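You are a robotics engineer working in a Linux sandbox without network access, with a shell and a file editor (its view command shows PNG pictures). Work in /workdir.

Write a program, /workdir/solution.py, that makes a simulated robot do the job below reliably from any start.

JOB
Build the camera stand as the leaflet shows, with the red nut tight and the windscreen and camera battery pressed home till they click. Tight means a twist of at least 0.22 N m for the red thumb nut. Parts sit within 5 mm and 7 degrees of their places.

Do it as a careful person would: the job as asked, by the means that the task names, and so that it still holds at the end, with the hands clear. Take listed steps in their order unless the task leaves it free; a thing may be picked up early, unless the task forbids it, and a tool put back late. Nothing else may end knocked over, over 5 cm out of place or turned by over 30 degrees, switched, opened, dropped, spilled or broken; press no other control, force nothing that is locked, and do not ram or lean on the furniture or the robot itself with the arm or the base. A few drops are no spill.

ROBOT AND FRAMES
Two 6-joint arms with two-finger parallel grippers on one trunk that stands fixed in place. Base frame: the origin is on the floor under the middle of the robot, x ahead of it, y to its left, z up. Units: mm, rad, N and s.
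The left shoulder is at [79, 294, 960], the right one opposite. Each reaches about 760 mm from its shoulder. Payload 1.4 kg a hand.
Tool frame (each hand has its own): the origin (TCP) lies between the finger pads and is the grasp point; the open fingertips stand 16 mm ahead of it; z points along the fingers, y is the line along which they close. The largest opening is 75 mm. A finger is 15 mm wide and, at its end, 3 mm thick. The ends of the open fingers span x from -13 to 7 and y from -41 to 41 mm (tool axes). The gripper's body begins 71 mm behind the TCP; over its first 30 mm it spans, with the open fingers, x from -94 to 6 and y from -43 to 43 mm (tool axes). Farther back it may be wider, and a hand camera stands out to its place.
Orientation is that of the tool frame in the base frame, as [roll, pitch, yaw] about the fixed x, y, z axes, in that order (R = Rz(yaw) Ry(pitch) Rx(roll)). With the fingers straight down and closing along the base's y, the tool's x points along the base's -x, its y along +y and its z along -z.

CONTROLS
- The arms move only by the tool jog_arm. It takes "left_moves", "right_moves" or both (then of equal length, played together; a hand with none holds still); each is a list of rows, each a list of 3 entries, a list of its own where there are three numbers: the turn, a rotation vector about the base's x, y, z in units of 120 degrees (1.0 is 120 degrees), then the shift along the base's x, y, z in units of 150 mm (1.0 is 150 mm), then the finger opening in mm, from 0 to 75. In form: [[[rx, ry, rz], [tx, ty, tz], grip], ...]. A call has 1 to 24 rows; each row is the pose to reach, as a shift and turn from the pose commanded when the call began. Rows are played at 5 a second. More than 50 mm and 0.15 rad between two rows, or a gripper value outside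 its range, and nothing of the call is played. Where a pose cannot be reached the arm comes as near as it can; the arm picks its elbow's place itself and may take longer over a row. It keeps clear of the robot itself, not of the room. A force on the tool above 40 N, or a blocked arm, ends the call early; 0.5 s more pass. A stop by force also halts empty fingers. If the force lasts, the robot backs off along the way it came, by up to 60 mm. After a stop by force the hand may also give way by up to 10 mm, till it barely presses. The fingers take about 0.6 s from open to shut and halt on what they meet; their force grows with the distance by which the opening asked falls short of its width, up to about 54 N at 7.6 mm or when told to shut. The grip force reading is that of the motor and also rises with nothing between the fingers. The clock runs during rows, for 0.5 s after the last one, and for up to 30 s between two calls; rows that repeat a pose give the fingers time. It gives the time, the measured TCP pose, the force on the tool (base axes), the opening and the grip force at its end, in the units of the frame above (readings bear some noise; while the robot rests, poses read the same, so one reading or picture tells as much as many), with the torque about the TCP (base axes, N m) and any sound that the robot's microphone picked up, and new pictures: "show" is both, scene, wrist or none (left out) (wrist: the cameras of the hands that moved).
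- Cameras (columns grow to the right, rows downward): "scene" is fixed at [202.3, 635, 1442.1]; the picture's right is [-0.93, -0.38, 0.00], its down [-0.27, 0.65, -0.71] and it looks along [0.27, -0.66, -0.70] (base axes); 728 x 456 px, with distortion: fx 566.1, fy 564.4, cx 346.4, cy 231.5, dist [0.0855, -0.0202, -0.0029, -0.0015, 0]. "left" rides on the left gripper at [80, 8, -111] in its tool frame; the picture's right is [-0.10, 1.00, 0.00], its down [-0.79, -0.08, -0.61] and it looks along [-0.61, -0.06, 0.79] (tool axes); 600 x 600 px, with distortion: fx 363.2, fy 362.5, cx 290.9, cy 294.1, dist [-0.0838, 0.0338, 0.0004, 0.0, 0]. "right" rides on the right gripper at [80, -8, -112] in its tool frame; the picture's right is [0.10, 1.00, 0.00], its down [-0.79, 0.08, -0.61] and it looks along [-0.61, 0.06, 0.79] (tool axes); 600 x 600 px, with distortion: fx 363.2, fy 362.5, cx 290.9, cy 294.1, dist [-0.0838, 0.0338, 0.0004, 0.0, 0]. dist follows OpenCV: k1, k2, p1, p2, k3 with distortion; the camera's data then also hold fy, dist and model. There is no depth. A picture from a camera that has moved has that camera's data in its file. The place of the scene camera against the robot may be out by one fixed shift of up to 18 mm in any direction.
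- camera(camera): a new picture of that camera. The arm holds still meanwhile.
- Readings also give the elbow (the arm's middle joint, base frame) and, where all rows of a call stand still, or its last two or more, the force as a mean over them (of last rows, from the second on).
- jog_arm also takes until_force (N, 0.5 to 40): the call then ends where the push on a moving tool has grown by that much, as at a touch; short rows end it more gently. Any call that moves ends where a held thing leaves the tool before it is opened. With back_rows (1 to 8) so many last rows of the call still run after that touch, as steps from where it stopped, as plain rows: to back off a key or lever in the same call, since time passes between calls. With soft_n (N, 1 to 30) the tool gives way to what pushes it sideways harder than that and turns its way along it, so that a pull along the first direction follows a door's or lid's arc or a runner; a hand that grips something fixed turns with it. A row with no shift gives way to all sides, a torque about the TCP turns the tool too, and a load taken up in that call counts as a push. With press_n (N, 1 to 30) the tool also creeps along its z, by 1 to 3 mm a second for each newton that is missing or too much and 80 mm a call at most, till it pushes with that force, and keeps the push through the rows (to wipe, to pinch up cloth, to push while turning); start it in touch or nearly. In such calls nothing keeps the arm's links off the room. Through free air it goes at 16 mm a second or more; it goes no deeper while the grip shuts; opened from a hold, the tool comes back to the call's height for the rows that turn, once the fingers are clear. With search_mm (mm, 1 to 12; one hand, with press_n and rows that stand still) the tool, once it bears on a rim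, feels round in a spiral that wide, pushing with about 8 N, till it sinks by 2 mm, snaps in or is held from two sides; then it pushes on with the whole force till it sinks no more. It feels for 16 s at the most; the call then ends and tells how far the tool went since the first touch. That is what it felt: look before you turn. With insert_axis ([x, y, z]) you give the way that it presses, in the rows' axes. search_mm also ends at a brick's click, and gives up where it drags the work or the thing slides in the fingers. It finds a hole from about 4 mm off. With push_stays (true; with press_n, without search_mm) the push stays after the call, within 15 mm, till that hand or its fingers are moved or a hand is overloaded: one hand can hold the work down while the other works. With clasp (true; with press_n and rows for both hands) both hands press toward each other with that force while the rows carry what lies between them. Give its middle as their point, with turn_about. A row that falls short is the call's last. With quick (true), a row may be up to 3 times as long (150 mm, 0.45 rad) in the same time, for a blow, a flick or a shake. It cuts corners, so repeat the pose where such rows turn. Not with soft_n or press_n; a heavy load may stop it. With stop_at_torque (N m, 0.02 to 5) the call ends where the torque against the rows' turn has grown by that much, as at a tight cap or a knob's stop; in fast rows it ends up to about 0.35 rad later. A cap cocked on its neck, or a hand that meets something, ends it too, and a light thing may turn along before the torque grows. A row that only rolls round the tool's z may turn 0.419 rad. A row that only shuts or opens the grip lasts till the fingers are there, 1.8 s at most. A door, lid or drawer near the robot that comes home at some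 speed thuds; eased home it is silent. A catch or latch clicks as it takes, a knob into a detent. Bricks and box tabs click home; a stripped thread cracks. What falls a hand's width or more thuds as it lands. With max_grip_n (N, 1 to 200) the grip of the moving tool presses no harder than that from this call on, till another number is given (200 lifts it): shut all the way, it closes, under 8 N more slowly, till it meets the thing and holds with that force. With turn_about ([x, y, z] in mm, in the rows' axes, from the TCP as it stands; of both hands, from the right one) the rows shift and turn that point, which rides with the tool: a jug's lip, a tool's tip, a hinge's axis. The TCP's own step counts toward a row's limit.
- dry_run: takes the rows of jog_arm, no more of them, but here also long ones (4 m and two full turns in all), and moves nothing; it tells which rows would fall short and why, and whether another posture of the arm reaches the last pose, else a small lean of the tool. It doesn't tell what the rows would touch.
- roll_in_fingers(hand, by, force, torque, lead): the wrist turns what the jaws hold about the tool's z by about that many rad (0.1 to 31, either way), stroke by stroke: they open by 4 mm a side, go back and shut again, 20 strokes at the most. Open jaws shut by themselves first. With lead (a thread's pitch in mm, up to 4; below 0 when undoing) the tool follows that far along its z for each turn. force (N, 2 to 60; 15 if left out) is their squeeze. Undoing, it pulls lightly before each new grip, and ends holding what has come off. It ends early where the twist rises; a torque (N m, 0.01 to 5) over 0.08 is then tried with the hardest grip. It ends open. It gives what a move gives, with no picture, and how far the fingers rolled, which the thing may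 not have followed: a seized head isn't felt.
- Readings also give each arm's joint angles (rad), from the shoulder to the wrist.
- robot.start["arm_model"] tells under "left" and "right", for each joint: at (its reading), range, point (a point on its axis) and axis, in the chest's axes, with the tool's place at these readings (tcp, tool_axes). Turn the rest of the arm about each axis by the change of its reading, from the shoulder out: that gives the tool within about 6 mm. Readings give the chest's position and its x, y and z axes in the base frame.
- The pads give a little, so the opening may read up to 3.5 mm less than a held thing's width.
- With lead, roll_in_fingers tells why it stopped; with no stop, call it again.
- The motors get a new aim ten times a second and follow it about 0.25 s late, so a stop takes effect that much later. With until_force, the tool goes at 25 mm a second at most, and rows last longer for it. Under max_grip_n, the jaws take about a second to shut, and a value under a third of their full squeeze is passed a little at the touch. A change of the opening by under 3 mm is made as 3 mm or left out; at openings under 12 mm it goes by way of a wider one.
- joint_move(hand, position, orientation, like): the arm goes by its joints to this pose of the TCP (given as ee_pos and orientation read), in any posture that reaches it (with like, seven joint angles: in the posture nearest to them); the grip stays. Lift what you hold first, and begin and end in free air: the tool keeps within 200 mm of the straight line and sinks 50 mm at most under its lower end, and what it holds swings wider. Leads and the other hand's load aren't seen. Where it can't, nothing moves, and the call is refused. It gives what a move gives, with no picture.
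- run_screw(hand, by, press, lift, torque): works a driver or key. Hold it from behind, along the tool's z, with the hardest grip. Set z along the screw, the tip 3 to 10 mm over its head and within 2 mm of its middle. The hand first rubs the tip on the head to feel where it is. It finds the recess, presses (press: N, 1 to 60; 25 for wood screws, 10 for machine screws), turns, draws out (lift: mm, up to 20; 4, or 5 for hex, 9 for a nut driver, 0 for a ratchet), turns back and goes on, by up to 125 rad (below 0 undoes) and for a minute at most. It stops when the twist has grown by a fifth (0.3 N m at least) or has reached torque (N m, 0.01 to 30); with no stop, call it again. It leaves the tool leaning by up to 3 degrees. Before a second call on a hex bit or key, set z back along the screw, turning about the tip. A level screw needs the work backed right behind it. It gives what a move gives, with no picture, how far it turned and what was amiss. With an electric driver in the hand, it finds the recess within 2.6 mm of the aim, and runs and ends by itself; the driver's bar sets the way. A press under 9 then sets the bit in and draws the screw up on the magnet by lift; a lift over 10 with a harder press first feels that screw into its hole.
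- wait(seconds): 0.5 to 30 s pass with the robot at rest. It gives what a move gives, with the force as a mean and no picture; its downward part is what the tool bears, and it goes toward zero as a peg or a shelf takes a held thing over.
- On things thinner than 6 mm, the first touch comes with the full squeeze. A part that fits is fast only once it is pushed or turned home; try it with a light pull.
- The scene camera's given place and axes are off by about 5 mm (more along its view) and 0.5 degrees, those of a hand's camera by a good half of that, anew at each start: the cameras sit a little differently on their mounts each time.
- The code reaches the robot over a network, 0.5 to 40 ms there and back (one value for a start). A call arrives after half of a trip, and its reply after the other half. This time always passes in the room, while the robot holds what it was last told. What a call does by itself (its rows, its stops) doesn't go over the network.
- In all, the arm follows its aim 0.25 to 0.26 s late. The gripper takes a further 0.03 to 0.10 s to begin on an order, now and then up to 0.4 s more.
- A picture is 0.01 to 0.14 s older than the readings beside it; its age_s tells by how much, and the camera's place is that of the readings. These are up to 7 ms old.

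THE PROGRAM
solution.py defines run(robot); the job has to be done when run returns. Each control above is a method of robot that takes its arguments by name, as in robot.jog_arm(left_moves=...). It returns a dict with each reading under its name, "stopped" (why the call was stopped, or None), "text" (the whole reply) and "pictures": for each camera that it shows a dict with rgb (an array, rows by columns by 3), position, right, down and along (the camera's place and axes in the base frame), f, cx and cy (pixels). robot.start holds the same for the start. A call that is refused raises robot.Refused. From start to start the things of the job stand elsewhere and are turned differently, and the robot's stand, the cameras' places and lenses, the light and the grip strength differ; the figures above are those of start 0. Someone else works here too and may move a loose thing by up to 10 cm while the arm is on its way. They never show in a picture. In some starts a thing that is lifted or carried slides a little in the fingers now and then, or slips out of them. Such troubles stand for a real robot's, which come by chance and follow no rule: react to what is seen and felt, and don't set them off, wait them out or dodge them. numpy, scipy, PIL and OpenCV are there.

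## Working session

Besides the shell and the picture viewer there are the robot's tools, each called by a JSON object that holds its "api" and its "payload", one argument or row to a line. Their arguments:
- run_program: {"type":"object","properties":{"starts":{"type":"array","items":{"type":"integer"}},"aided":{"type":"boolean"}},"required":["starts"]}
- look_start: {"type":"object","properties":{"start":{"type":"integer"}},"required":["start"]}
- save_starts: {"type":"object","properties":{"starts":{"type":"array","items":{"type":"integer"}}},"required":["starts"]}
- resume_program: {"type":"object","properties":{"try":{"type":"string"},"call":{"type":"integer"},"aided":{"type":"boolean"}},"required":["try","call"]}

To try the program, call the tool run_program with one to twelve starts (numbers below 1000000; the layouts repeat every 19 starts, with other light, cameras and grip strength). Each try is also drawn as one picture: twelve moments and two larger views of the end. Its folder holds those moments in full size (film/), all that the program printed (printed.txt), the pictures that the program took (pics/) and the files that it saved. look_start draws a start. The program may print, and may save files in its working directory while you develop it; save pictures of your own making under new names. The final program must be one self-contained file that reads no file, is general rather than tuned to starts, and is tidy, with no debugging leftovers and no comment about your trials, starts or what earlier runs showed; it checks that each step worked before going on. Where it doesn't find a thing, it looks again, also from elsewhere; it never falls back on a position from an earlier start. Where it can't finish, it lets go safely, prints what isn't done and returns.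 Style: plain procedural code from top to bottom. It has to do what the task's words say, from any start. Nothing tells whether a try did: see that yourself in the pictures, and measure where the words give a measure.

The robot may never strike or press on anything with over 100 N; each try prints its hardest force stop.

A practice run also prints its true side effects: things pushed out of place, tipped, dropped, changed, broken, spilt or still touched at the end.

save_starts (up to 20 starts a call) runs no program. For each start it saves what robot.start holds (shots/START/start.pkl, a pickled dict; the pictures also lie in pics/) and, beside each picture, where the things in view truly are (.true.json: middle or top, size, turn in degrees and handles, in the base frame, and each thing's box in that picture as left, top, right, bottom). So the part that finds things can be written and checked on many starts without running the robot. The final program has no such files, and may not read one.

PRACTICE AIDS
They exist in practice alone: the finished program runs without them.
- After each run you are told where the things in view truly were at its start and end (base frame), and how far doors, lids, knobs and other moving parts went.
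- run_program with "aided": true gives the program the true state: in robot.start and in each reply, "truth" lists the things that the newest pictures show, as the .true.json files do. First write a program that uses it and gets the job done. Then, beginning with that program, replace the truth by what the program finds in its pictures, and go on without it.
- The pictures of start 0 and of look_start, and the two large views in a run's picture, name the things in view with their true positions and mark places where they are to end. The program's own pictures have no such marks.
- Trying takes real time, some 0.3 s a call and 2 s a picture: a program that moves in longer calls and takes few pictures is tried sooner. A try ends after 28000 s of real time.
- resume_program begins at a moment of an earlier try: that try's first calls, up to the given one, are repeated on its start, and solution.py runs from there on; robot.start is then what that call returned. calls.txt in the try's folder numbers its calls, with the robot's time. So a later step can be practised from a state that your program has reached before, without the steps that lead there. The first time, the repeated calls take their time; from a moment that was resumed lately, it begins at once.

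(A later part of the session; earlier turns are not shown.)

```bash
cd /workdir && sed -n 1,560p solution.py
```

```text
"""Builds the camera stand of the leaflet with two arms and their hand cameras.

All planning is done in the kit frame: its origin lies on the kit board under the middle of the
stand plate, x points to the sockets and z up. Poses are 4 x 4 matrices, lengths are in mm.
"""
from copy import copy
from functools import cache
from itertools import product
from types import SimpleNamespace

import cv2
import numpy as np
from scipy.linalg import block_diag
from scipy.spatial.transform import Rotation

HANDS = ("left", "right")
OTHER = {"left": "right", "right": "left"}
SIDE = {"left": 1, "right": -1}
X, Y, Z = np.eye(3)


class Trouble(Exception):
    """A step did not go as it should."""


# ---------------------------------------------------------------- poses

def frame(p=(0, 0, 0), R=None):
    T = np.eye(4)
    T[:3, 3] = p
    if R is not None:
        T[:3, :3] = R
    return T


def inv(T):
    return np.linalg.inv(T)


def carry(T, points):
    return np.asarray(points, float) @ T[:3, :3].T + T[:3, 3]


def turn(rotvec):
    return cv2.Rodrigues(np.asarray(rotvec, float))[0]


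def rotvec(T):
    return Rotation.from_matrix(T[:3, :3]).as_rotvec()


def spin(axis, degrees):
    return frame(R=turn(np.radians(degrees) * np.asarray(axis, float)))


def unit(v):
    return v / np.maximum(np.linalg.norm(v, axis=-1, keepdims=True), 1e-12)


def nudge(T, step):
    """T after a shift and a turn along its own axes."""
    return T @ frame(step[:3], turn(step[3:6]))


def gap(A, B):
    """The step that nudges A to B."""
    D = inv(A) @ B
    return np.r_[D[:3, 3], rotvec(D)]


def shove(T, step):
    """T after a shift and a turn about its origin along the outer axes."""
    return frame(T[:3, 3] + step[:3], turn(step[3:6]) @ T[:3, :3])


def apart(A, B):
    """The step that shoves A to B."""
    return np.r_[B[:3, 3] - A[:3, 3], rotvec(B[:3, :3] @ A[:3, :3].T)]


def raised(T, height):
    return frame(height * Z) @ T


def size(step):
    """Length in mm and angle in degrees of a step."""
    return np.linalg.norm(step[:3]), np.degrees(np.linalg.norm(step[3:6]))


def alike(poses, T, mm, degrees):
    return ((np.linalg.norm(poses[:, :3, 3] - T[:3, 3], axis=1) < mm)
            & ((poses[:, :3, :3] * T[:3, :3]).sum((1, 2)) > 1 + 2 * np.cos(np.radians(degrees))))


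# ---------------------------------------------------------------- shapes made of convex pieces

def ring(radius, sides, z, at=(0, 0)):
    a = (np.arange(sides) + 0.5) * 2 * np.pi / sides
    return np.c_[at[0] + radius * np.cos(a), at[1] + radius * np.sin(a), np.full(sides, z)]


def rect(x0, x1, y0, y1, z):
    return np.array([[x0, y0, z], [x1, y0, z], [x1, y1, z], [x0, y1, z]], float)


def square(hx, hy, z, at=(0, 0)):
    return rect(at[0] - hx, at[0] + hx, at[1] - hy, at[1] + hy, z)


def upright(x, hy, z0, z1):
    return np.array([[x, -hy, z0], [x, hy, z0], [x, hy, z1], [x, -hy, z1]], float)


def prism(low, high):
    """A convex solid between two outlines. An edge is its two ends and its two faces' normals."""
    low2, high2, n = np.roll(low, -1, 0), np.roll(high, -1, 0), len(low)
    caps = [np.cross(o[1] - o[0], o[2] - o[0]) for o in (low, high)]
    normals = unit(np.vstack([np.cross(high2 - low, high - low2)] + caps))
    on = np.vstack([(low + low2 + high + high2) / 4, low[0], high[0]])
    normals *= np.sign(((on - (low.mean(0) + high.mean(0)) / 2) * normals).sum(1))[:, None]
    walls = normals[:-2]
    edges = np.concatenate([np.stack([low, low2, walls, np.tile(normals[-2], (n, 1))], 1),
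                            np.stack([high, high2, walls, np.tile(normals[-1], (n, 1))], 1),
                            np.stack([low, high, walls, np.roll(walls, 1, 0)], 1)])
    return dict(edges=edges, planes=np.c_[normals, (on * normals).sum(1)], low=low, high=high)


def box(x0, x1, y0, y1, z0, z1):
    return prism(rect(x0, x1, y0, y1, z0), rect(x0, x1, y0, y1, z1))


def block(hx, hy, z0, z1, at=(0, 0)):
    return prism(square(hx, hy, z0, at), square(hx, hy, z1, at))


def drum(radius, z0, z1, at=(0, 0), sides=20):
    return prism(ring(radius, sides, z0, at), ring(radius, sides, z1, at))


def mark(outline, normal):
    """An outline drawn on a face."""
    normals = np.broadcast_to(normal, outline.shape)
    return dict(edges=np.stack([outline, np.roll(outline, -1, 0), normals, normals], 1))


def band(radius, z0, z1):
    """A stripe round the top of a drum."""
    stripe = drum(radius, z0, z1)
    return dict(mark(stripe["low"], stripe["planes"][:-2, :3]), low=stripe["low"], high=stripe["high"])


def mouth(rim, throat):
    """The two outlines of a chamfered hole."""
    slope = -prism(throat, rim)["planes"][:-2, :3]
    out = np.tile(unit(rim.mean(0) - throat.mean(0)), (len(rim), 1))
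    return dict(sunk=True, edges=np.concatenate([np.stack([rim, np.roll(rim, -1, 0), out, out], 1),
                                                 np.stack([throat, np.roll(throat, -1, 0), out, slope], 1)]))


def solid(pieces):
    """The pieces' bounding planes, for tests of distance and sight."""
    pieces = [p for p in pieces if "planes" in p]
    corners = np.vstack([np.vstack([p["low"], p["high"]]) for p in pieces])
    middle = (corners.min(0) + corners.max(0)) / 2
    return SimpleNamespace(planes=np.vstack([p["planes"] for p in pieces]), corners=corners, middle=middle,
                           pieces=pieces, first=np.cumsum([0] + [len(p["planes"]) for p in pieces[:-1]]),
                           radius=np.linalg.norm(corners - middle, axis=1).max())


def grown(S, by):
    S = copy(S)
    S.planes = S.planes + [0, 0, 0, by]
    S.corners = np.vstack([S.corners + by * way for way in (X, Y, Z, -X, -Y, -Z)])
    return S


def batches(rows, most):
    return np.array_split(rows, len(rows) // most + 1)


def distance(S, points):
    """How far the points lie outside a solid (below 0 inside; a little short near corners)."""
    return np.concatenate([np.maximum.reduceat(S.planes[:, :3] @ some.T - S.planes[:, 3:], S.first).min(0)
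                           for some in batches(points, 4000)])


def skin(pieces, step):
    """Points spread over the pieces' surfaces."""
    points = []
    for p in (p for p in pieces if "planes" in p):
        low, high = p["low"], p["high"]
        count = np.ceil(np.linalg.norm(np.roll(low, -1, 0) - low, axis=1) / step).astype(int)
        loops = [np.vstack([np.linspace(a, b, k, endpoint=False) for a, b, k in zip(o, np.roll(o, -1, 0), count)])
                 for o in (low, high)]
        points += list(np.linspace(*loops, int(np.linalg.norm(high[0] - low[0]) / step) + 2))
        for loop in loops:
            points += list(np.linspace(loop.mean(0), loop, int(np.linalg.norm(loop[0] - loop.mean(0)) / step) + 1,
                                       endpoint=False))
    points = np.vstack(points)
    return points[np.unique(np.round(points / (0.6 * step)), axis=0, return_index=True)[1]]


def shape(pieces, step=1.5):
    """A solid with points along the edges that a camera can see."""
    S = solid(pieces)
    edges = np.concatenate([p["edges"] for p in pieces])
    piece = np.concatenate([np.full(len(p["edges"]), i) for i, p in enumerate(pieces)])
    drawn = np.array(["planes" not in p for p in pieces])[piece]
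    steps = np.array([p.get("step", step) for p in pieces])[piece]
    count = np.maximum(1, np.round(np.linalg.norm(edges[:, 1] - edges[:, 0], axis=1) / steps)).astype(int)
    i = np.repeat(np.arange(len(edges)), count)
    along = edges[i, 1] - edges[i, 0]
    P = edges[i, 0] + np.concatenate([(np.arange(c) + 0.5) / c for c in count])[:, None] * along
    across = np.cross(unit(along), edges[i, 2])
    filled = sum((distance(S, P + 0.2 * (np.cos(a) * edges[i, 2] + np.sin(a) * across)) < 0).astype(int)
                 for a in (np.arange(16) + 0.5) * np.pi / 8)
    keep = drawn[i] | ((filled != 8) & (filled < 16))
    i = i[keep]
    S.P, S.tangent, S.N1, S.N2 = P[keep], unit(along[keep]), edges[i, 2], edges[i, 3]
    S.drawn, S.piece = drawn[i], piece[i]
    S.sunk = np.array(["sunk" in p for p in pieces])[S.piece]
    S.sharp = S.drawn | ((S.N1 * S.N2).sum(1) < 0.75)
    S.pieces = pieces
    return S


def hidden(S, points, eye, grow):
    """Which points the solid, grown by so much, hides from the eye."""
    normals, offsets = S.planes[:, :3], S.planes[:, 3:] + grow
    a = normals @ points.T - offsets
    b = normals @ eye[:, None] - offsets - a
    t = -a / np.where(np.abs(b) < 1e-9, 1e-9, b)
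    enter = np.maximum.reduceat(np.where(b < 0, t, 0), S.first)
    leave = np.minimum.reduceat(np.where(b >= 0, t, 1), S.first)
    return (np.maximum(enter, 0) < np.minimum(leave, 1)).any(0)


# ---------------------------------------------------------------- the gripper

def finger(side):
    """A finger of the shut gripper: its tip, its middle and its root."""
    cuts = [rect(x0, x1, side * y0, side * y1, z) for z, x0, x1, y0, y1 in (
        (15.7, -6.3, 5.6, 0.2, 2.9), (-11.6, -29.1, 6.1, 0.6, 7.5), (-50.3, -48.6, 6.4, 4.4, 23.2))]
    return [prism(cuts[1], cuts[0]), prism(cuts[2], cuts[1]), box(-94, 7, side * 2, side * 28, -71, -52)]


def moved(pieces, T):
    return [prism(carry(T, p["low"]), carry(T, p["high"])) for p in pieces]


def limb(a, b, radius):
    z = unit(b - a)
    x = unit(np.cross(z, [0.3, 0.5, 0.8]))
    return moved([drum(radius, -radius / 2, np.linalg.norm(b - a) + radius / 2, sides=8)],
                 frame(a, np.c_[x, np.cross(z, x), z]))[0]


FINGERS = {side: finger(side) for side in (1, -1)}
PALM = [box(-94, 7, -48, 48, -104, -62), drum(42, -166, -104, (-44, 0), 10), box(0, 75, -14, 14, -140, -120),
        *moved([block(17, 24, -27, 3)], frame((80, 0, -111)) @ spin(Y, -37.7))]
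FINGER_SKIN = {side: np.vstack([skin(f[:1], 5), skin(f[1:2], 10), skin(f[2:], 20)]) for side, f in FINGERS.items()}
PALM_SKIN = skin(PALM, 22)
WIDEST = 75.0


@cache
def gripper(opening, bare=False):
    """The gripper; bare, it is as much of it as its own camera can see."""
    return solid(PALM[:1 if bare else None] + [
        p for side, f in FINGERS.items() for p in moved(f, frame(side * opening / 2 * Y))])


OUTERMOST = gripper(0).corners


def gripper_skin(opening):
    return np.vstack([PALM_SKIN] + [points + side * opening / 2 * Y for side, points in FINGER_SKIN.items()])


# ---------------------------------------------------------------- the kit and what stands round it

def painted(piece, colour, step=1.5):
    return dict(piece, colour=colour, step=step)


def socket(half, bore, z0, z1, at):
    return [painted(block(half, half, z0, z1, at), "dark"),
            mouth(square(bore + 2, bore + 2, z1, at), square(bore, bore, z1 - 2, at))]


PLATE_TOP, TABLE_TOP = 7.0, -5.0
LAMP_SOCKET, POST_SOCKET, MIC_SOCKET = (62.3, 76.1), (62.3, 0), (62.3, -76.2)
BOARD, PLATE, GREEN = (-160, 180, -310, 310), (-85, 85, -105, 105), (-78.2, 34.7, -92.4, 92.4)
KIT = shape([
    painted(mark(rect(*GREEN, PLATE_TOP), Z), "green", 3),
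    painted(box(*BOARD, TABLE_TOP, 0), None, 8),
    painted(box(*PLATE, 0, PLATE_TOP), "dark", 4),
    *socket(8.8, 4.2, PLATE_TOP, 33.3, LAMP_SOCKET),
    *socket(16.8, 10.3, PLATE_TOP, 43.3, POST_SOCKET),
    painted(drum(12.95, PLATE_TOP, 33.4, MIC_SOCKET), "dark"),
    mouth(ring(10.2, 20, 33.4, MIC_SOCKET), ring(8.1, 20, 31.3, MIC_SOCKET)),
    painted(block(17.8, 17.8, 0, 25.5, (105, 175)), "dark", 2.5),
    painted(block(11.9, 11.9, 0, 25.6, (105, -180)), "dark", 2.5),
    painted(drum(13.9, 0, 25, (120, -270)), "dark", 2.5),
    painted(block(7.9, 31.9, 0, 15.8, (30, -255)), "dark", 2.5),
    painted(block(19, 19, 0, 22.6, (-90, -165)), "dark", 2.5),
    painted(block(9.5, 16.5, 0, 10, (-90, -250)), "dark", 2.5)])
FIXTURES = [solid([p]) for p in KIT.pieces[3:] if "planes" in p]
LEAFLET = solid([prism(rect(193, 420, -260, 260, TABLE_TOP), rect(385, 420, -260, 260, 268))])
TRAY_AREA = (185, 400, 225, 530)
TRAY = solid([box(*TRAY_AREA, TABLE_TOP, 45)])


def within(area, points, grow=0.0):
    x, y = points[..., 0], points[..., 1]
    return (x > area[0] - grow) & (x < area[1] + grow) & (y > area[2] - grow) & (y < area[3] + grow)


def level_grid(area, step, height):
    return np.stack(np.meshgrid(np.arange(area[0], area[1], step), np.arange(area[2], area[3], step), float(height)),
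                    -1)[:, :, 0]


def ground(points, grow=0.0):
    """Height of the plate, the board or the table under the points."""
    return np.where(within(PLATE, points, grow), PLATE_TOP, np.where(within(BOARD, points, grow), 0, TABLE_TOP))


# ---------------------------------------------------------------- the parts, each as it stands in the stand

def lamp_pieces():
    head = [box(-4.7, 11, -30.8, 30.8, 64.5, 103.7), box(-12, -4.7, -30.8, 30.8, 64.5, 67)]
    for s in (1, -1):
        head += [box(-12, -4.7, s * 27.7, s * 30.8, 67, 104), box(-12, -8.8, s * 24, s * 27.7, 67, 104)]
    return [painted(p, "dark") for p in head] + [
        painted(block(4, 4, 0, 64.5), "silver"), painted(mark(upright(-4.7, 26.5, 68.7, 101), -X), "light")]


def arm_pieces():
    pieces = [box(-54, 16, -16, 16, 0, 14.6), block(26, 26, 0, 14.6, (-80, 0))]
    for a, b in ((1, 1), (1, -1), (-1, 1), (-1, -1)):
        pieces += [box(-80 + a * 20.7, -80 + a * 23.2, b * 13.5, b * 23.2, 14.6, 20.8),
                   box(-80 + a * 13.5, -80 + a * 20.7, b * 20.7, b * 23.2, 14.6, 20.8)]
    holes = [mark(outline, normal) for z, normal in ((14.6, Z), (0, -Z))
             for outline in (square(6.1, 6.1, z), ring(13.4, 24, z, (-80, 0)))]
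    return [painted(p, "blue") for p in pieces] + holes


def part(pieces, colour, turns, rests, grips, **more):
    """A part looks the same after each of its turns, and can lie with any of its rests' sides down.

    Its ways are the turns with which it would go into its seat, rightly or wrongly.
    A grip is a point between the fingertips, the axis along which they close, the width there and a cost.
    """
    S = shape(pieces)
    S.colour, S.turns, S.grips, S.skin = colour, turns, grips, skin(pieces, 4)
    S.rests = [lying(S, down) for down in rests]
    core = solid([p for p in pieces if p.get("colour") == colour])
    S.core, sides = core.middle, np.ptp(core.corners, axis=0)
    S.twins = [frame(S.core, R) @ frame(-S.core) for R in Rotation.create_group("O").as_matrix()
               if np.abs(np.abs(R @ sides) / sides - 1).max() < 0.15]
    vars(S).update(round=len(turns) > 8, firm=len(rests), holder=None, telltale=-X, squeeze=200, give=0, slack=0,
                   rim=more["depth"], push=8, clicks=False, hollow=False, ways=[], patch="light", play=(3.5, 5.5))
    vars(S).update(more)
    return S


def lying(S, down):
    """The pose of a part that lies with this side down and its middle over the origin."""
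    down = unit(np.asarray(down, float))
    T = frame(R=Rotation.align_vectors([-Z], [down])[0].as_matrix())
    return frame(-carry(T, S.middle) * [1, 1, 0] - carry(T, S.corners)[:, 2].min() * Z) @ T


def about_z(count):
    return [spin(Z, 360 * k / count) for k in range(count)]


def either_way_up(height):
    return [np.eye(4), frame(height * Z) @ spin(X, 180)]


def flat_turns(height):
    return [T @ way for way in either_way_up(height) for T in about_z(2)]


PARTS = {
    "lamp": part(
        lamp_pieces(), "dark", about_z(1), (-X, X, Y, -Y, Z),
        [((0, 0, 84), Y, 62, 0), ((0, 0, 94), Y, 62, 0.3), ((-0.5, 23, 84), X, 23, 1), ((-0.5, -23, 84), X, 23, 1),
         ((3.1, 0, 92), X, 15.7, 0.6), ((3, 19, 84), Z, 39.5, 0.8), ((3, -19, 84), Z, 39.5, 0.8),
         ((0, 0, 45), Y, 8, 0.6), ((0, 0, 45), X, 8, 0.6), ((0, 0, 22), Y, 8, 1.2), ((0, 0, 22), X, 8, 1.2)],
        holder=(105, -180, 0, 26), base="kit", seat=frame((*LAMP_SOCKET, PLATE_TOP)), depth=26.3, ways=about_z(2)),
    "diffuser": part(
        [painted(block(1.5, 27.5, 0, 51), "white")], "white", flat_turns(51),
        [X, Y, Z] + [X + slope * axis for slope in (0.4, 1, 3) for axis in (Y, Z)],
        [((0, y, z), X, 3, 0.3 + abs(y) / 60) for y in (-17, 0, 17) for z in (42, 9)]
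        + [((0, 0, z), Y, 55, 0.5) for z in (44, 25.5, 7)] + [((0, y, 25.5), Z, 51, 0.7) for y in (-18, 0, 18)],
        holder=(30, -255, 0, 16), base="lamp", seat=frame((-8.2, 0, 67)), depth=37, slack=12, squeeze=20, firm=0,
        play=(4, 8)),
    "microphone": part(
        [painted(drum(8, 0, 88), "silver"), painted(band(8, 73, 88), "dark"),
         painted(prism(ring(8, 20, 88), ring(6, 20, 90)), "silver")], "silver", about_z(24), (X, -Z),
        [((0, 0, z), Y, 16, cost) for z, cost in ((58, 0), (74, 0.3), (35, 0.3), (14, 0.8))],
        holder=(120, -270, 0, 25), base="kit", seat=frame((*MIC_SOCKET, PLATE_TOP)), depth=26.4, patch="dark", firm=1),
    "windscreen": part(
        [painted(drum(15, 0, 38, sides=24), "orange")], "orange", about_z(24), (X, -Z, Z),
        [((0, 0, 22), Y, 30, 0), ((0, 0, 30), Y, 30, 0.5), ((0, 0, 9), Y, 30, 0.8), ((-5, 0, 19), Z, 38, 1.2)],
        base="microphone", seat=frame((0, 0, 65)), depth=23, slack=2, squeeze=8, give=6, telltale=Z, clicks=True,
        hollow=True),
    "post": part(
        [painted(block(10, 10, 0, 160.3), "silver"), painted(block(6, 6, 160.3, 173), "silver"),
         painted(drum(2.85, 173, 188, sides=12), "silver")], "silver", about_z(4), (X, -Z),
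        [((0, 0, z), Y, 20, cost) for z, cost in ((95, 0), (120, 0.2), (145, 0.5), (70, 0.2), (35, 0.8))],
        holder=(105, 175, 0, 26), base="kit", seat=frame((*POST_SOCKET, PLATE_TOP)), depth=36.3, firm=1),
    "arm": part(
        arm_pieces(), "blue", about_z(1), (-Z, Z, (-0.1, 1, 0), (-0.1, -1, 0)),
        [((x, 0, 9), Y, 32, cost) for x, cost in ((-15, 0), (-33, 0.2), (3, 0.3))]
        + [((-80, 0, 9), Y, 52, 1.2), ((-25, 0, 7.3), Z, 14.6, 1)],
        base="post", seat=frame((0, 0, 160.3)), depth=28, rim=12.7, play=(7.5, 8), ways=either_way_up(14.6)),
    "nut": part(
        [painted(drum(16.6, 8, 22), "red"), painted(drum(8.8, 0, 8, sides=16), "dark")],
        "red", about_z(24), (-Z, Z, X),
        [((0, 0, 15), X, 33, 0), ((0, 0, 13), Z, 22, 1)],
        base="post", seat=frame((0, 0, 174.8)), depth=13.2, slack=5.5, play=(8.5, 8), ways=either_way_up(30)),
    "camera": part(
        [painted(block(20, 20, 22, 58), "dark"), painted(drum(12, 0, 22), "dark"),
         mouth(square(7.4, 14.4, 58), square(5.9, 12.9, 56.5)),
         painted(mark(upright(-20, 16.3, 30.5, 54.2), -X), "light")],
        "dark", about_z(1), (-Z, Z, X, -X, Y, -Y),
        [((0, 0, 40), Y, 40, 0), ((0, 0, 40), X, 40, 0.1), ((0, 0, 48), Y, 40, 0.4), ((0, 0, 48), X, 40, 0.5),
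         ((0, 0, 10), Y, 24, 1), ((0, 0, 10), X, 24, 1)],
        holder=(-90, -165, 2, 23), base="arm", seat=frame((-80, 0, -7.2)), depth=22, ways=about_z(4)),
    "battery": part(
        [painted(block(5.5, 12.5, 0, 33), "yellow")], "yellow", flat_turns(33), (X, Y, Z),
        [((x, 0, z), Y, 25, (x / 4) ** 4 + (z > 25) * 0.3) for x in (-4, -2, 0, 2, 4) for z in (22, 27)]
        + [((4, 0, 16.5), Z, 33, 0.6), ((0, 0, 24), X, 11, 0.2)],
        holder=(-90, -250, 0, 10), base="camera", seat=frame((0, 0, 39)), depth=19, slack=2, push=28, clicks=True),
}


# ---------------------------------------------------------------- the arms' kinematics

LOWEST = np.array([-2.583, -1.535, 0.035, -1.535, 0.035, -2.059])
HIGHEST = np.array([3.019, 2.059, 3.054, 1.535, 3.106, 2.059])
UPPER_ARM, FOREARM, FOREARM_BEND, WRIST_LINK, WRIST_MOTOR = 264.0, 252.24, 0.24017, 73.9, 44.0
WRIST_IN_TOOL = np.array([-44.0, 0, -166.35])
STIFFNESS = np.array([400, 400, 400, 12, 12, 12]) * 1000.0


def forward(hand, q):
    """Tool poses in the base frame for rows of joint angles, and the places of the arm's joints."""
    q, side = np.atleast_2d(q), SIDE[hand]
    heading = -side * q[:, 0]
    out = np.c_[np.cos(heading), np.sin(heading), 0 * heading]
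    left = np.cross(Z, out)
    pitch = np.cumsum(q[:, 1:4], 1) - [0, FOREARM_BEND, 0]
    links = np.sin(pitch).T[:, :, None] * out + np.cos(pitch).T[:, :, None] * Z
    shoulder = np.array([60, 300 * side, 960]) + 20 * out
    elbow = shoulder + UPPER_ARM * links[0]
    bend = elbow + FOREARM * links[1]
    wrist = bend + WRIST_LINK * links[2]
    axis = np.cross(left, links[2])
    z = np.sin(q[:, 4:5]) * links[2] - side * np.cos(q[:, 4:5]) * left
    x = np.cos(q[:, 5:6]) * axis - side * np.sin(q[:, 5:6]) * np.cross(z, axis)
    T = np.tile(np.eye(4), (len(q), 1, 1))
    T[:, :3, :3] = np.stack([x, np.cross(z, x), z], 2)
    T[:, :3, 3] = wrist - T[:, :3, :3] @ WRIST_IN_TOOL
    return T, np.stack([shoulder, elbow, bend, wrist, wrist - WRIST_MOTOR * axis], 1)


def backward(hand, T):
    """Joint angles for a stack of tool poses in the base frame; out of reach, the elbow's is below 0."""
    T, side = np.reshape(T, (-1, 4, 4)), SIDE[hand]
    x, z = T[:, :3, 0], T[:, :3, 2]
    wrist = T[:, :3, 3] + T[:, :3, :3] @ WRIST_IN_TOOL - [60, 300 * side, 960]
    heading = np.arctan2(wrist[:, 1], wrist[:, 0])
    out = np.c_[np.cos(heading), np.sin(heading), 0 * heading]
    left = np.cross(Z, out)
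    last = np.arctan2((z * out).sum(1), z[:, 2]) % (2 * np.pi)
    ahead = (wrist * out).sum(1) - 20 - WRIST_LINK * np.sin(last)
    above = wrist[:, 2] - WRIST_LINK * np.cos(last)
    cosine = (ahead ** 2 + above ** 2 - UPPER_ARM ** 2 - FOREARM ** 2) / (2 * UPPER_ARM * FOREARM)
    knee = np.arccos(np.clip(cosine, -1, 1))
    lift = np.arctan2(ahead, above) - np.arctan2(FOREARM * np.sin(knee), UPPER_ARM + FOREARM * np.cos(knee))
    axis = np.cos(last)[:, None] * out - np.sin(last)[:, None] * Z
    return np.c_[-side * heading, lift, np.where(cosine < 1, knee + FOREARM_BEND, 1 - cosine),
                 last - lift - knee - FOREARM_BEND, np.arccos(np.clip(-side * (z * left).sum(1), -1, 1)),
                 np.arctan2(-side * (x * np.cross(z, axis)).sum(1), (x * axis).sum(1))]


def leeway(q):
    """How far (rad) each posture is from the ends of the joints' ranges and from a stretched elbow."""
    room = np.minimum(q - LOWEST, HIGHEST - q)
    room[:, 2] = np.minimum(room[:, 2], (q[:, 2] - FOREARM_BEND - 0.25) / 3)
    room[:, 4] -= 0.25
    return room.min(1)


# ---------------------------------------------------------------- pictures

def view(picture, hand):
    rgb = picture["rgb"].astype(np.float32)
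    u, _, v = np.linalg.svd(np.c_[picture["right"], picture["down"], picture["along"]])
    return SimpleNamespace(
        hand=hand, given=frame(picture["position"], u @ v), rgb=cv2.GaussianBlur(rgb, (0, 0), 0.8),
        tone=cv2.GaussianBlur(16 * np.sqrt(rgb + 8), (0, 0), 0.6), dist=np.array(picture["dist"], float),
        lens=np.array([[picture["f"], 0, picture["cx"]], [0, picture["fy"], picture["cy"]], [0, 0, 1]]),
        robot=[], maps={})


def project(V, points):
    """Pixels of points given in the camera's frame."""
    x, y = (points[..., k] / np.maximum(points[..., 2], 1) for k in (0, 1))
    r = np.minimum(x * x + y * y, 2.5)
    k1, k2, p1, p2 = V.dist[:4]
    scale = 1 + k1 * r + k2 * r * r
    return np.stack([V.lens[0, 0] * (x * scale + 2 * p1 * x * y + p2 * (r + 2 * x * x)) + V.lens[0, 2],
                     V.lens[1, 1] * (y * scale + p1 * (r + 2 * y * y) + 2 * p2 * x * y) + V.lens[1, 2]], -1)


def lens_pose(V):
    return V.tool @ V.mount


def pixels(V, points):
    return project(V, carry(inv(lens_pose(V)), points))


def on_level(V, places, height):
    """Where the rays through these pixels meet a level plane."""
    T = lens_pose(V)
    xy = cv2.undistortPoints(np.asarray(places, float).reshape(-1, 1, 2), V.lens, V.dist).reshape(-1, 2)
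    rays = np.c_[xy, np.ones(len(xy))] @ T[:3, :3].T
    return T[:3, 3] + rays * ((height - T[2, 3]) / np.minimum(rays[:, 2], -1e-3))[:, None]


def sample(image, places):
    flat = places.reshape(-1, 2).astype(np.float32)
    padded = np.vstack([flat, np.zeros((1024 - len(flat) % 1024, 2), np.float32)]).reshape(-1, 1024, 2)
    values = cv2.remap(image, padded, None, cv2.INTER_LINEAR, borderMode=cv2.BORDER_REPLICATE)
    return values.reshape((-1,) + image.shape[2:])[:len(flat)].reshape(places.shape[:-1] + image.shape[2:])


def in_sight(V, points, blockers):
    """Which points lie in the picture with none of the blockers, each a solid, a pose and a growth, in the way."""
    T = lens_pose(V)
    seen = carry(inv(T), points)
    places = project(V, seen)
    clear = (seen[:, 2] > 25) & (places > 3).all(1) & (places < np.array(V.rgb.shape[1::-1]) - 4).all(1)
    rays = unit(points - T[:3, 3])
    for S, pose, grow in blockers:
        middle = carry(pose, S.middle) - T[:3, 3]
        near = clear & (middle @ middle - np.maximum(rays @ middle, 0) ** 2 < (S.radius + grow + 1) ** 2)
        if near.any():
            back = inv(pose)
            clear[near] = ~hidden(S, carry(back, points[near]), carry(back, T[:3, 3]), grow)
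    return clear
```

```bash
cd /workdir && sed -n 561,1120p solution.py
```

```text
def edges_in_sight(V, S, pose, blockers):
    eye = carry(inv(pose), lens_pose(V)[:3, 3])
    toward = unit(eye - S.P)
    a, b = (toward * S.N1).sum(1), (toward * S.N2).sum(1)
    i = np.flatnonzero((((a > 0) != (b > 0)) & ~S.drawn) | (S.sharp & (a > 0.05) & (b > 0.05)))
    lifted = S.P[i] + np.where(S.sunk[i, None], 7, 0) * toward[i]
    return i[in_sight(V, carry(pose, lifted), [(S, pose, -0.25)] + blockers)]


# ---------------------------------------------------------------- fitting edges

def body(S, pose, hand=None, spread=None, pivot=None):
    """A shape at a pose in the kit frame, or in a hand's tool frame.

    With a spread it may be fitted: by about so many mm and degrees along and about the pivot's axes.
    """
    return SimpleNamespace(shape=S, pose=pose, hand=hand, spread=spread, rivals=[],
                           pivot=frame(carry(pose, S.middle)) if pivot is None else pivot)


def find_edges(V, points, tangents, reach):
    """For model edge points in the camera's frame, the picture's strongest edges across them."""
    places = project(V, points)
    along = unit(project(V, points + 0.5 * tangents) - places)
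    across = np.c_[-along[:, 1], along[:, 0]]
    steps = np.arange(-reach - 2, reach + 3.0)
    lines = places[:, None] + steps[:, None] * across[:, None]
    profile = sum(sample(V.tone, lines + k * along[:, None]) for k in (-1.5, 0, 1.5)) / 3
    slope = np.sqrt(((profile[:, 2:] - profile[:, :-2]) ** 2).mean(-1)) / 2
    a, b, c = slope[:, :-2], slope[:, 1:-1], slope[:, 2:]
    offsets = steps[2:-2] + np.clip(0.5 * (a - c) / np.minimum(a - 2 * b + c, -1e-6), -0.5, 0.5)
    pull = np.stack([((project(V, points + 0.01 * e) - places) * across).sum(1) / 0.01 for e in np.eye(3)], 1)
    return offsets, np.where((b > a) & (b >= c) & (b > 1.5), np.minimum(b, 12), 0), pull


def settle(views, bodies, sigmas, others=(), start=np.zeros(6)):
    """Moves the views' hands and the free bodies till the bodies' edges lie on those in the pictures.

    Each body is told how many of its edge points were in sight, how many were met, and how far it went.
    """
    free = [b for b in bodies if b.spread is not None]
    slot = {id(item): slice(6 * k, 6 * k + 6) for k, item in enumerate(list(views) + free)}
    prior = block_diag(*[inv(V.doubt) for V in views],
                       *[np.diag(np.r_[b.spread[:3], np.radians(b.spread[3:])] ** -2.0) for b in free])
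    x, first = np.zeros(len(prior)), {id(V): V.tool for V in views} | {id(b): b.pose for b in free}
    holder = {V.hand: V for V in views}
    x[:6], views[0].tool = start, nudge(views[0].tool, start)

    def parent(b):
        return holder[b.hand].tool if b.hand else np.eye(4)

    for turn_number, sigma in enumerate(sigmas):
        if turn_number % 3 == 0:
            sights = [(V, b, edges_in_sight(V, b.shape, parent(b) @ b.pose, [
                (o.shape, parent(o) @ o.pose, 0.0 if o.shape is KIT else 0.7) for o in [*bodies, *others] if o is not b
            ] + [(o.shape, V.tool @ o.pose if o.hand else o.pose, 1.0) for o in V.robot]))
                for V in views for b in bodies]
        H, g = prior.copy(), -prior @ x
        for b in bodies:
            b.seen = b.met = 0
        for V, b, i in sights:
            if len(i) < 3:
                continue
            to_lens = inv(lens_pose(V)) @ parent(b)
            points = carry(to_lens @ b.pose, b.shape.P[i])
            offsets, peaks, pull = find_edges(V, points, b.shape.tangent[i] @ (to_lens @ b.pose)[:3, :3].T,
                                              int(2.5 * sigma) + 1)
            votes = peaks * np.exp(-offsets ** 2 / (2 * sigma ** 2))
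            best = np.arange(len(i)), votes.argmax(1)
            weight = votes[best] / (votes.sum(1) + 1.5)
            b.seen += len(i)
            b.met += np.count_nonzero((np.abs(offsets[best]) < 1.2) & (weight > 0.25))
            J = np.zeros((len(i), len(x)))
            for item, F, sign in ((V, inv(V.mount), -1), (holder.get(b.hand), to_lens, 1), (b, to_lens @ b.pivot, 1)):
                if id(item) in slot:
                    local = pull @ F[:3, :3]
                    J[:, slot[id(item)]] += sign * np.c_[local, np.cross(carry(inv(F), points), local)]
            weighted = J.T * (0.2 * weight / sigma ** 2)
            H, g = H + weighted @ J, g + weighted @ offsets[best]
        x = x + np.linalg.solve(H, g)
        for V in views:
            V.tool = nudge(first[id(V)], x[slot[id(V)]])
        for b in free:
            b.pose = nudge(b.pivot, x[slot[id(b)]]) @ inv(b.pivot) @ first[id(b)]
    doubt = inv(H)
    for item in [*views, *free]:
        item.went, item.left = x[slot[id(item)]], doubt[slot[id(item)], slot[id(item)]]
    for b in bodies:
        b.share = b.met / max(b.seen, 1)


# ---------------------------------------------------------------- where the hands truly are

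# An arm's errors: offsets of its joints, their sag, the kit's place against the arm, and the joints' play.
OFFSETS, SAG, STAND, PLAY = slice(0, 6), slice(6, 12), slice(12, 18), slice(18, 24)
USUAL_ERRORS = np.r_[np.zeros(6), np.radians([0, 0.55, 0.15, 0.45, 0, 0]), np.zeros(12)]
ERROR_SIZES = np.r_[np.radians([1, 1.2, 1.2, 2.5, 2.5, 2.5]), np.radians([0.01, 0.3, 0.3, 0.4, 0.3, 0.1]),
                    12, 12, 7, np.radians([0.3, 0.3, 2]), np.radians([0.05, 0.08, 0.08, 0.15, 0.15, 0.15])]
BACKLASH = np.radians(0.09)
PICTURE_ERROR = np.diag(np.r_[0.25, 0.25, 0.25, np.radians([0.05, 0.05, 0.05])] ** 2)


def new_hand(name, reading):
    hand = SimpleNamespace(name=name, errors=USUAL_ERRORS, doubt=np.diag(ERROR_SIZES ** 2), kit=None, mount=None,
                           mount_share=-1, white=None, grip=WIDEST, load=None, held_width=0, leans=False, shunned=[])
    take_reading(hand, reading)
    hand.aim, hand.q_seen = hand.read, hand.q
    return hand


def take_reading(hand, reading):
    hand.read = frame(reading[hand.name + "_ee_pos"],
                      Rotation.from_euler("xyz", reading[hand.name + "_orientation"]).as_matrix())
    hand.q = backward(hand.name, hand.read)[0]
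    hand.width = max(reading[hand.name + "_width"], 0)
    hand.force = np.array(reading.get(hand.name + "_mean force", reading[hand.name + "_wrist_force"]))
    hand.torque = np.array(reading[hand.name + "_wrist_torque"])


def play_left(hand, q):
    """The share of the joints' play, as last seen, that still holds at these angles."""
    return np.exp(-np.abs(q - hand.q_seen) / 0.25)


def joint_errors(hand, q, errors):
    T, joints = forward(hand.name, q)
    lever = (T @ [-40, 0, -110, 1])[:, None, :3] - joints[:, [0, 0, 1, 2, 3, 3]]
    left = np.cross(Z, unit(joints[:, 0] - [60, 300 * SIDE[hand.name], 960]))
    axes = np.stack([0 * left, left, left, left, np.cross(left, unit(joints[:, 3] - joints[:, 2])), T[:, :3, 2]], 1)
    moments = (np.cross(Z, lever) * axes).sum(2) / [1, 400, 300, 150, 100, 10]
    return errors[..., OFFSETS] + errors[..., SAG] * moments + errors[..., PLAY] * play_left(hand, q)


def kit_pose(hand):
    """The kit frame in the base frame, as this arm finds it."""
    return nudge(hand.kit, hand.errors[STAND])


def posture(hand):
    return hand.q + joint_errors(hand, hand.q, hand.errors)[0]


def tool_pose(hand):
    return inv(kit_pose(hand)) @ forward(hand.name, posture(hand))[0][0]


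def postures_for(hand, poses):
    return backward(hand.name, kit_pose(hand) @ poses)


def readings_for(hand, q):
    """The poses that are read when the arm truly has these postures."""
    first = q - joint_errors(hand, q, hand.errors)
    return forward(hand.name, q - joint_errors(hand, first, hand.errors))[0]


def expect(hand, V):
    """Gives a new view the pose that the arm's known errors lead one to expect, and its doubt."""
    keep = np.ones(24)
    keep[PLAY] = play_left(hand, hand.q)
    hand.errors, hand.q_seen = hand.errors * keep, hand.q
    hand.doubt = hand.doubt * np.outer(keep, keep) + np.diag((1 - keep ** 2) * ERROR_SIZES ** 2)
    trials = hand.errors + 1e-3 * np.diag(ERROR_SIZES)
    q = np.tile(hand.q, (24, 1))
    poses = forward(hand.name, q + joint_errors(hand, q, trials))[0]
    V.tool, V.mount = tool_pose(hand), hand.mount
    slopes = np.array([gap(V.tool, inv(nudge(hand.kit, e[STAND])) @ T) for e, T in zip(trials, poses)]).T
    slopes /= 1e-3 * ERROR_SIZES
    V.doubt = slopes @ hand.doubt @ slopes.T + np.outer(slopes[:, 0], slopes[:, 0]) * BACKLASH ** 2 + PICTURE_ERROR
    V.gain = hand.doubt @ slopes.T @ inv(V.doubt)


def learn(hand, V):
    """Takes what a fitted view shows into the arm's errors."""
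    hand.errors = hand.errors + V.gain @ V.went
    hand.doubt = hand.doubt - V.gain @ (V.doubt - V.left) @ V.gain.T
    V.doubt = V.left


def fit_mount(hand, V):
    """Finds where the camera sits on its hand from the outlines of the fingers, unless that is known better."""
    V = copy(V)
    V.tool, V.mount = inv(hand.read) @ V.given, np.eye(4)
    V.doubt = np.diag([3, 3, 5] + [0.004] * 3) ** 2
    fingers = [body(shape(f[:2]), frame(side * hand.width / 2 * Y)) for side, f in FINGERS.items()]
    for b in fingers:
        b.shape.sharp[:] = False
        b.shape.N1[b.shape.P[:, 2] < -45] = b.shape.N2[b.shape.P[:, 2] < -45] = 0
    for shift in sorted(product((0, -3, 3, -6, 6), (0, -3, 3, -6, 6), (0, -7, 7, -14, 14)), key=np.linalg.norm):
        trial = copy(V)
        settle([trial], fingers, (4, 3, 2, 2, 1.5, 1, 1, 0.7, 0.7), start=np.r_[shift, 0, 0, 0])
        share = np.mean([b.share for b in fingers])
        if share > hand.mount_share + 0.02:
            hand.mount, hand.mount_share = trial.tool, share


# ---------------------------------------------------------------- free room

SHELF = solid([box(-200, 163, -600, 600, 600, 872), box(-200, 135, -420, 420, 600, 925)])
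LINK_RADIUS = 48.0


def place_of(job, b):
    return tool_pose(job.hands[b.hand]) @ b.pose if b.hand else b.pose


def arm_solids(hand, q=None, opening=None, bare=False):
    """The gripper and the links of an arm, each with its pose in the kit frame."""
    T, joints = forward(hand.name, posture(hand) if q is None else q)
    back = inv(kit_pose(hand))
    links = solid([limb(a, b, LINK_RADIUS - 6) for a, b in zip(joints[0], joints[0, 1:])])
    return [(gripper(hand.width if opening is None else opening, bare), back @ T[0]), (links, back)]


def obstacles(job, hand, skip=(), other_arm=True):
    found = [(S, np.eye(4)) for S in (*FIXTURES, LEAFLET, TRAY)] + [(SHELF, inv(kit_pose(hand)))]
    found += [(b.shape, place_of(job, b)) for name, b in job.things.items()
              if name not in skip and b.hand != hand.name]
    return found + (arm_solids(job.hands[OTHER[hand.name]]) if other_arm else [])


def room(points, solids, cap=30.0, floor=True):
    """For each set of points, their least distance from the solids; the ground counts as a little farther."""
    flat = points.reshape(-1, 3)
    least = np.minimum(flat[:, 2] - ground(flat, 3) + 2.5, cap) if floor else np.full(len(flat), cap)
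    x, y, z = np.ascontiguousarray(flat.T)
    for S, pose in solids:
        corners = carry(pose, S.corners)
        low, high = corners.min(0) - cap, corners.max(0) + cap
        near = np.flatnonzero((x > low[0]) & (x < high[0]) & (y > low[1]) & (y < high[1])
                              & (z > low[2]) & (z < high[2]))
        if len(near):
            least[near] = np.minimum(least[near], distance(S, carry(inv(pose), flat[near])))
    return least.reshape(points.shape[:-1]).min(-1)


def spread_over(poses, points):
    return points @ poses[:, :3, :3].transpose(0, 2, 1) + poses[:, None, :3, 3]


def clearance(hand, q, solids, opening, load=None):
    """How near the arm comes to the solids in each posture."""
    T, joints = forward(hand.name, q)
    back = inv(kit_pose(hand))
    links = np.concatenate([np.linspace(joints[:, k], joints[:, k + 1], n, axis=1)[:, skip:]
                            for k, n, skip in ((0, 6, 3), (1, 7, 1), (2, 3, 1), (3, 2, 1))], 1)
    fingers = np.vstack([points + side * opening / 2 * Y for side, points in FINGER_SKIN.items()])
    least = np.minimum(room(spread_over(back @ T, fingers), solids),
                       room(spread_over(back @ T, PALM_SKIN), solids, 34) - 4)
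    if load is not None:
        least = np.minimum(least, room(spread_over(back @ T, load), solids))
    return np.minimum(least, room(carry(back, links), solids, 30 + LINK_RADIUS) - LINK_RADIUS)


def load_skin(job, hand):
    b = job.things.get(hand.load)
    return None if b is None else carry(b.pose, b.shape.skin[::3])


# ---------------------------------------------------------------- moving

def absorb(job, reply):
    for hand in job.hands.values():
        take_reading(hand, reply)
    job.heard += reply["text"].lower()


def play(job, hand, poses, may_stop=False, **options):
    """Sends the tool through poses, given as they are read. Tells whether it was stopped on the way."""
    poses = [T for a, b in zip([hand.aim, *poses], poses) for T in steps_to(a, apart(a, b), 45, 0.14)]
    for k in range(0, len(poses), 24):
        steps = [apart(hand.aim, T) for T in poses[k:k + 24]]
        rows = [[(s[3:] / np.radians(120)).tolist(), (s[:3] / 150).tolist(), float(hand.grip)] for s in steps]
        reply = job.robot.jog_arm(**{hand.name + "_moves": rows}, **options)
        absorb(job, reply)
        aim, short = poses[k:k + 24][-1], "out of reach" in reply["text"]
        bumped, hand.leans = "leant on" in reply["text"] and not hand.leans, "leant on" in reply["text"]
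        hand.aim = hand.read if reply["stopped"] or short and size(apart(hand.read, aim))[0] > 6 else aim
        if hand.load and hand.grip == 0 and lost_load(hand, reply):
            name, hand.load = hand.load, None
            forget(job, name)
            raise Trouble(f"the {name} slipped out of the {hand.name} hand")
        if reply["stopped"]:
            if may_stop:
                return True
            raise Trouble(f"the {hand.name} arm was stopped: {reply['stopped']}")
        if bumped or short and size(apart(hand.read, aim))[0] > (6 if "other arm" in reply["text"] else 20):
            raise Trouble(f"the {hand.name} arm does not get through")
    return False


def forget(job, name):
    """Strikes a part from those whose places are known, and notes where to look for it first."""
    job.lost[name] = place_of(job, job.things.pop(name))


def lost_load(hand, reply):
    return hand.width < min(2, hand.held_width / 3) or "left the" in str(reply["stopped"])


def steps_to(start, step, length, angle=0.1):
    count = int(max(size(step)[0] / length, np.linalg.norm(step[3:]) / angle)) + 1
    return [shove(start, step * k / count) for k in range(1, count + 1)]


def reading_at(hand, pose):
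    q = postures_for(hand, pose)
    if leeway(q)[0] < -0.06:
        raise Trouble(f"a pose is out of the {hand.name} arm's reach")
    return readings_for(hand, q)[0]


def glide(job, hand, pose, length=12.0, hold=1, **options):
    """Moves the tool in a straight line by as much as it is away from the pose."""
    poses = steps_to(hand.aim, apart(hand.read, reading_at(hand, pose)), length)
    return play(job, hand, poses + poses[-1:] * hold, **options)


def withdraw(job, hand, pose, length):
    """Glides to a pose or, at the end of its reach, as far toward it as the arm goes."""
    if leeway(postures_for(hand, pose))[0] > -0.05:
        glide(job, hand, pose, length)
    else:
        shift = kit_pose(hand)[:3, :3] @ apart(tool_pose(hand), pose)[:3]
        play(job, hand, steps_to(hand.aim, np.r_[shift, 0, 0, 0], length))


def home_in(job, hand, pose, tip):
    """Brings a point that rides with the tool onto its place against the joints' friction, each time from above."""
    goal, lever = reading_at(hand, pose), frame(tip)
    for gain in (0.9, 0.6, 0.5):
        error = apart(hand.read @ lever, goal @ lever)
        if np.linalg.norm(error[:2]) < 0.7 and abs(error[2]) < 2 and size(error)[1] < 1:
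            return
        aim = shove(hand.aim @ lever, gain * error) @ inv(lever)
        play(job, hand, steps_to(hand.aim, apart(hand.aim, raised(aim, 12)), 8)
             + [raised(aim, height) for height in (12, 9, 6, 4, 2.5, 1.5, 0.7, 0)])


def twists(hand, q, tip):
    """For each posture, the joints' torques (N mm) that one newton downward at the tip calls for."""
    q = np.atleast_2d(q)[:, None] + 1e-4 * np.eye(7, 6, -1)
    heights = (forward(hand.name, q.reshape(-1, 6))[0][:, 2] @ np.r_[tip, 1]).reshape(-1, 7)
    return (heights[:, :1] - heights[:, 1:]) / 1e-4


def leaning(hand, pose, tip, force):
    """The command that makes the soft joints press straight down at the tip while the tool is read at this pose."""
    q = backward(hand.name, pose)
    return forward(hand.name, q + force * twists(hand, q, tip) / STIFFNESS)[0][0]


def set_grip(job, hand, opening, **options):
    hand.grip = opening
    play(job, hand, [hand.aim] * 2, **options)


def between(hand, postures):
    """Closely spaced postures along straight lines in the joints, and how far along each one is."""
    q = [postures[0][None]]
    for a, b in zip(postures, postures[1:]):
        q.append(np.linspace(a, b, int(np.abs((b - a) * [650, 600, 450, 260, 220, 130]).max() / 14) + 2)[1:])
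    q = np.vstack(q)
    T = forward(hand.name, q)[0]
    shifts = np.linalg.norm(np.diff(T[:, :3, 3], axis=0), axis=1)
    turns = np.linalg.norm(np.diff(T[:, :3, :3], axis=0), axis=(1, 2)) / np.sqrt(2)
    return q, np.r_[0, np.cumsum(np.maximum(shifts, 300 * turns) + 1e-6)]


def detours(hand, start, goal):
    """Lists of postures to pass through, the plainest first."""
    def lifted(q, height):
        up = backward(hand.name, raised(forward(hand.name, q)[0][0], height))
        return up[0] if leeway(up)[0] > 0.03 else q - [0, height / 450, 0, 0, 0, 0]

    yield []
    heights = (0, 40, 90, 160, 240)
    for a, b in sorted(((a, b) for a in heights for b in heights), key=sum)[1:]:
        yield [lifted(start, a), lifted(goal, b)]
    chance = np.random.default_rng(0)
    for _ in range(120):
        middle = (start + goal) / 2 + chance.normal(size=6) * [0.4, 0.3, 0.3, 0.4, 0.4, 0.4] - [0, 0.45, 0, 0, 0, 0]
        yield [lifted(start, chance.choice(heights[:3])), middle, lifted(goal, chance.choice(heights[:3]))]


def travel(job, hand, pose, opening=None):
    """Takes the hand to a pose along a way that keeps clear of all that is known, slowly where it is close."""
    start, goal = posture(hand), postures_for(hand, pose)[0]
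    solids, load = obstacles(job, hand), load_skin(job, hand)
    opening = hand.grip if opening is None else opening
    wide, best = max(hand.width, opening), None
    for through in detours(hand, start, goal):
        if through and leeway(np.array(through)).min() < min(0, leeway(start[None])[0] - 0.01):
            continue
        q, along = between(hand, [start, *through, goal])
        free = clearance(hand, q, solids, wide, load)
        needed = np.minimum(20, np.minimum(free[0] - 1 + 0.2 * along, free[-1] - 1 + 0.2 * (along[-1] - along)))
        spare = (free - needed).min()
        if (free > np.minimum(needed - 8, 7)).all() and (best is None or spare > best[0]):
            best = spare, q, along, free
        if spare >= 0:
            break
    if best is None:
        hand.shunned += [pose] * 2
        raise Trouble(f"no free way for the {hand.name} arm")
    _, q, along, free = best
    marks = [0.0]
    while marks[-1] < along[-1]:
        near, gone, to_go = free[np.abs(along - marks[-1]) < 40].min(), marks[-1], along[-1] - marks[-1]
        marks.append(gone + min(np.clip(1.3 * near, 10, 36), 12 + 0.6 * gone, 6 + 0.5 * to_go))
    poses = readings_for(hand, np.array([np.interp(marks[1:], along, angles) for angles in q.T]).T)
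    slack = apart(hand.read, hand.aim)
    hand.grip = opening
    play(job, hand, [shove(T, slack * max(0, 0.8 - 0.2 * k)) for k, T in enumerate([*poses, *[poses[-1]] * 2])])
    hand.aim = shove(hand.aim, 0.3 * apart(hand.aim, hand.read))


def park(job, hand):
    """Takes the hand up and out to its own side."""
    rest = inv(kit_pose(hand)) @ frame((290, 420 * SIDE[hand.name], 1010)) @ spin(Y, 180)
    if size(apart(tool_pose(hand), rest))[0] > 30:
        travel(job, hand, rest)


# ---------------------------------------------------------------- looking

GAZE = unit(np.array([0, -0.33, 1.0]))
BOARD_POINTS = np.array([p for p in level_grid(BOARD, 15, 0).reshape(-1, 3) if not within(PLATE, p, 15)])


def body_pose(V, b):
    return V.tool @ b.pose if b.hand else b.pose


def robot_bodies(job, V):
    """The grippers and links as bodies that may hide things."""
    found = []
    for hand in job.hands.values():
        own = V.hand == hand.name
        (fingers, pose), (links, back) = arm_solids(hand, bare=own)
        found += [body(fingers, np.eye(4), hand.name)] if own else [body(fingers, pose), body(links, back)]
    return found


def things_as_seen(job, views, skip=()):
    own = {V.hand for V in views}
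    return [b if b.hand in own else body(b.shape, place_of(job, b)) for name, b in job.things.items()
            if name in PARTS and name not in skip]


def snap(job, hand):
    return view(job.robot.camera(camera=hand.name)["pictures"][hand.name], hand.name)


def fit_kit(V, others, sigmas, start=np.zeros(6)):
    trial, kit = copy(V), body(KIT, np.eye(4))
    settle([trial], [kit], sigmas, others, start)
    trial.share, trial.seen, trial.met = kit.share, kit.seen, kit.met
    return trial


def look(job, hand, V=None):
    """Takes a picture and finds from the kit's edges where it was taken from."""
    V = V or snap(job, hand)
    expect(hand, V)
    V.robot, others = robot_bodies(job, V), things_as_seen(job, [V])
    best = fit_kit(V, others, (6, 5, 4, 3, 2, 1.5, 1, 1))
    if best.share < 0.72 and best.seen > 80:
        unsure, wide, chance = copy(hand), copy(V), np.random.default_rng(0)
        unsure.doubt = hand.doubt + np.diag(np.r_[np.zeros(18), np.full(6, 0.012 ** 2)])
        expect(unsure, wide)
        for _ in range(14):
            start = chance.multivariate_normal(np.zeros(6), wide.doubt)
            trial = fit_kit(wide, others, (14, 10, 7, 5, 3, 2, 1.5, 1, 1), start)
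            if trial.share > best.share + 0.1 and trial.seen > 0.7 * best.seen:
                best, hand.doubt = trial, unsure.doubt if trial.share > 0.55 else hand.doubt
            if best.share > 0.72:
                break
    V.share = best.share
    if best.share > 0.55:
        learn(hand, best)
        V = best
    board = BOARD_POINTS[in_sight(V, BOARD_POINTS, [(b.shape, body_pose(V, b), 3) for b in V.robot + others])]
    if len(board) > 40 or hand.white is None:
        hand.white = np.median(sample(V.rgb, pixels(V, board)) if len(board) else V.rgb.reshape(-1, 3), 0)
    V.white = hand.white
    return V


def viewpoint(job, hand, points, distances, cost=None, skip=(), keep_off=()):
    """A tool pose from which the hand's camera sees the points.

    The cost rates the directions toward the camera; the arm keeps off the given solids as well as it can.
    """
    target = points.mean(0)
    headings, rolls = np.radians(np.arange(0, 360, 15)), np.radians(np.arange(0, 360, 30))
    heading, rise, span, roll = (a.ravel() for a in np.meshgrid(
        headings, np.radians([12, 25, 40, 55, 70]), distances, rolls))
    back = np.c_[np.cos(rise) * np.cos(heading), np.cos(rise) * np.sin(heading), np.sin(rise)]
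    level = unit(np.cross(Z, back))
    right = np.cos(roll)[:, None] * level + np.sin(roll)[:, None] * np.cross(back, level)
    lenses = np.tile(np.eye(4), (len(back), 1, 1))
    lenses[:, :3, :3] = np.stack([right, np.cross(right, back), -back], 2) @ np.array([X, np.cross(GAZE, X), GAZE])
    lenses[:, :3, 3] = target + span[:, None] * back
    poses = lenses @ inv(hand.mount)
    q = postures_for(hand, poses)
    costs = (0.15 * np.linalg.norm(q - posture(hand), axis=1) + 3 * np.maximum(0, 0.35 - leeway(q))
             + 0.004 * np.abs(span - distances[0]) + (0 if cost is None else cost(back)))
    for T in hand.shunned:
        costs += 2.5 * alike(poses, T, 80, 25)
    order = np.argsort(costs)
    order = order[leeway(q[order]) > 0.1]
    solids, screens = obstacles(job, hand), obstacles(job, hand, (*skip, "unknown"))
    best = np.inf, None
    for batch in batches(order, 60):
        if not len(batch) or costs[batch[0]] > best[0]:
            break
        spare = clearance(hand, q[batch], keep_off, WIDEST)
        fits = (spare > -2) & (clearance(hand, q[batch], solids, WIDEST, load_skin(job, hand)) > 20)
        for k, crowding in zip(batch[fits], np.maximum(0, 20 - spare[fits])):
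            eye = lenses[k, :3, 3]
            covered = np.any([hidden(S, carry(inv(T), points), carry(inv(T), eye), 0) for S, T in screens], 0)
            best = min(best, (costs[k] + 3 * covered.mean() + 0.05 * crowding, poses[k]), key=lambda choice: choice[0])
    if best[1] is None:
        raise Trouble(f"the {hand.name} camera finds no place to look from")
    return best[1]


def from_above(back):
    return 3 * (1 - back[:, 2])


def aslant(back):
    return 3 * np.abs(back[:, 2] - 0.65)


def look_at(job, points, distances, cost, skip=()):
    """Looks at points with the hand on their side of the table."""
    hand = job.hands["left" if carry(kit_pose(job.hands["left"]), points.mean(0))[1] > 0 else "right"]
    park(job, job.hands[OTHER[hand.name]])
    travel(job, hand, viewpoint(job, hand, points, distances, cost, skip), WIDEST)
    return look(job, hand)


def greenness(V):
    r, g, b = V.rgb.transpose(2, 0, 1)
    return np.clip((g - np.maximum(r, b)) / (g + 15), 0, 0.25)


def fit_plate(job, hand, V):
    """Finds the kit from the plate's green patch in this view, and learns the arm's errors from it."""
    V.tool, V.mount = tool_pose(hand), hand.mount
    green = greenness(V)
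    outlines = cv2.findContours((green > 0.11).astype(np.uint8), cv2.RETR_EXTERNAL, cv2.CHAIN_APPROX_NONE)[0]
    patch = shape([*KIT.pieces[:1], painted(box(*PLATE, 0, PLATE_TOP), None, 1000)])
    for outline in sorted(outlines, key=cv2.contourArea, reverse=True)[:2]:
        middle, sides, angle = cv2.minAreaRect(on_level(V, outline[:, 0], PLATE_TOP)[:, :2].astype(np.float32))
        if not (85 < min(sides) < 140 and 150 < max(sides) < 220):
            continue
        heading = (angle + (90 if sides[0] > sides[1] else 0) + 90) % 180 - 90
```

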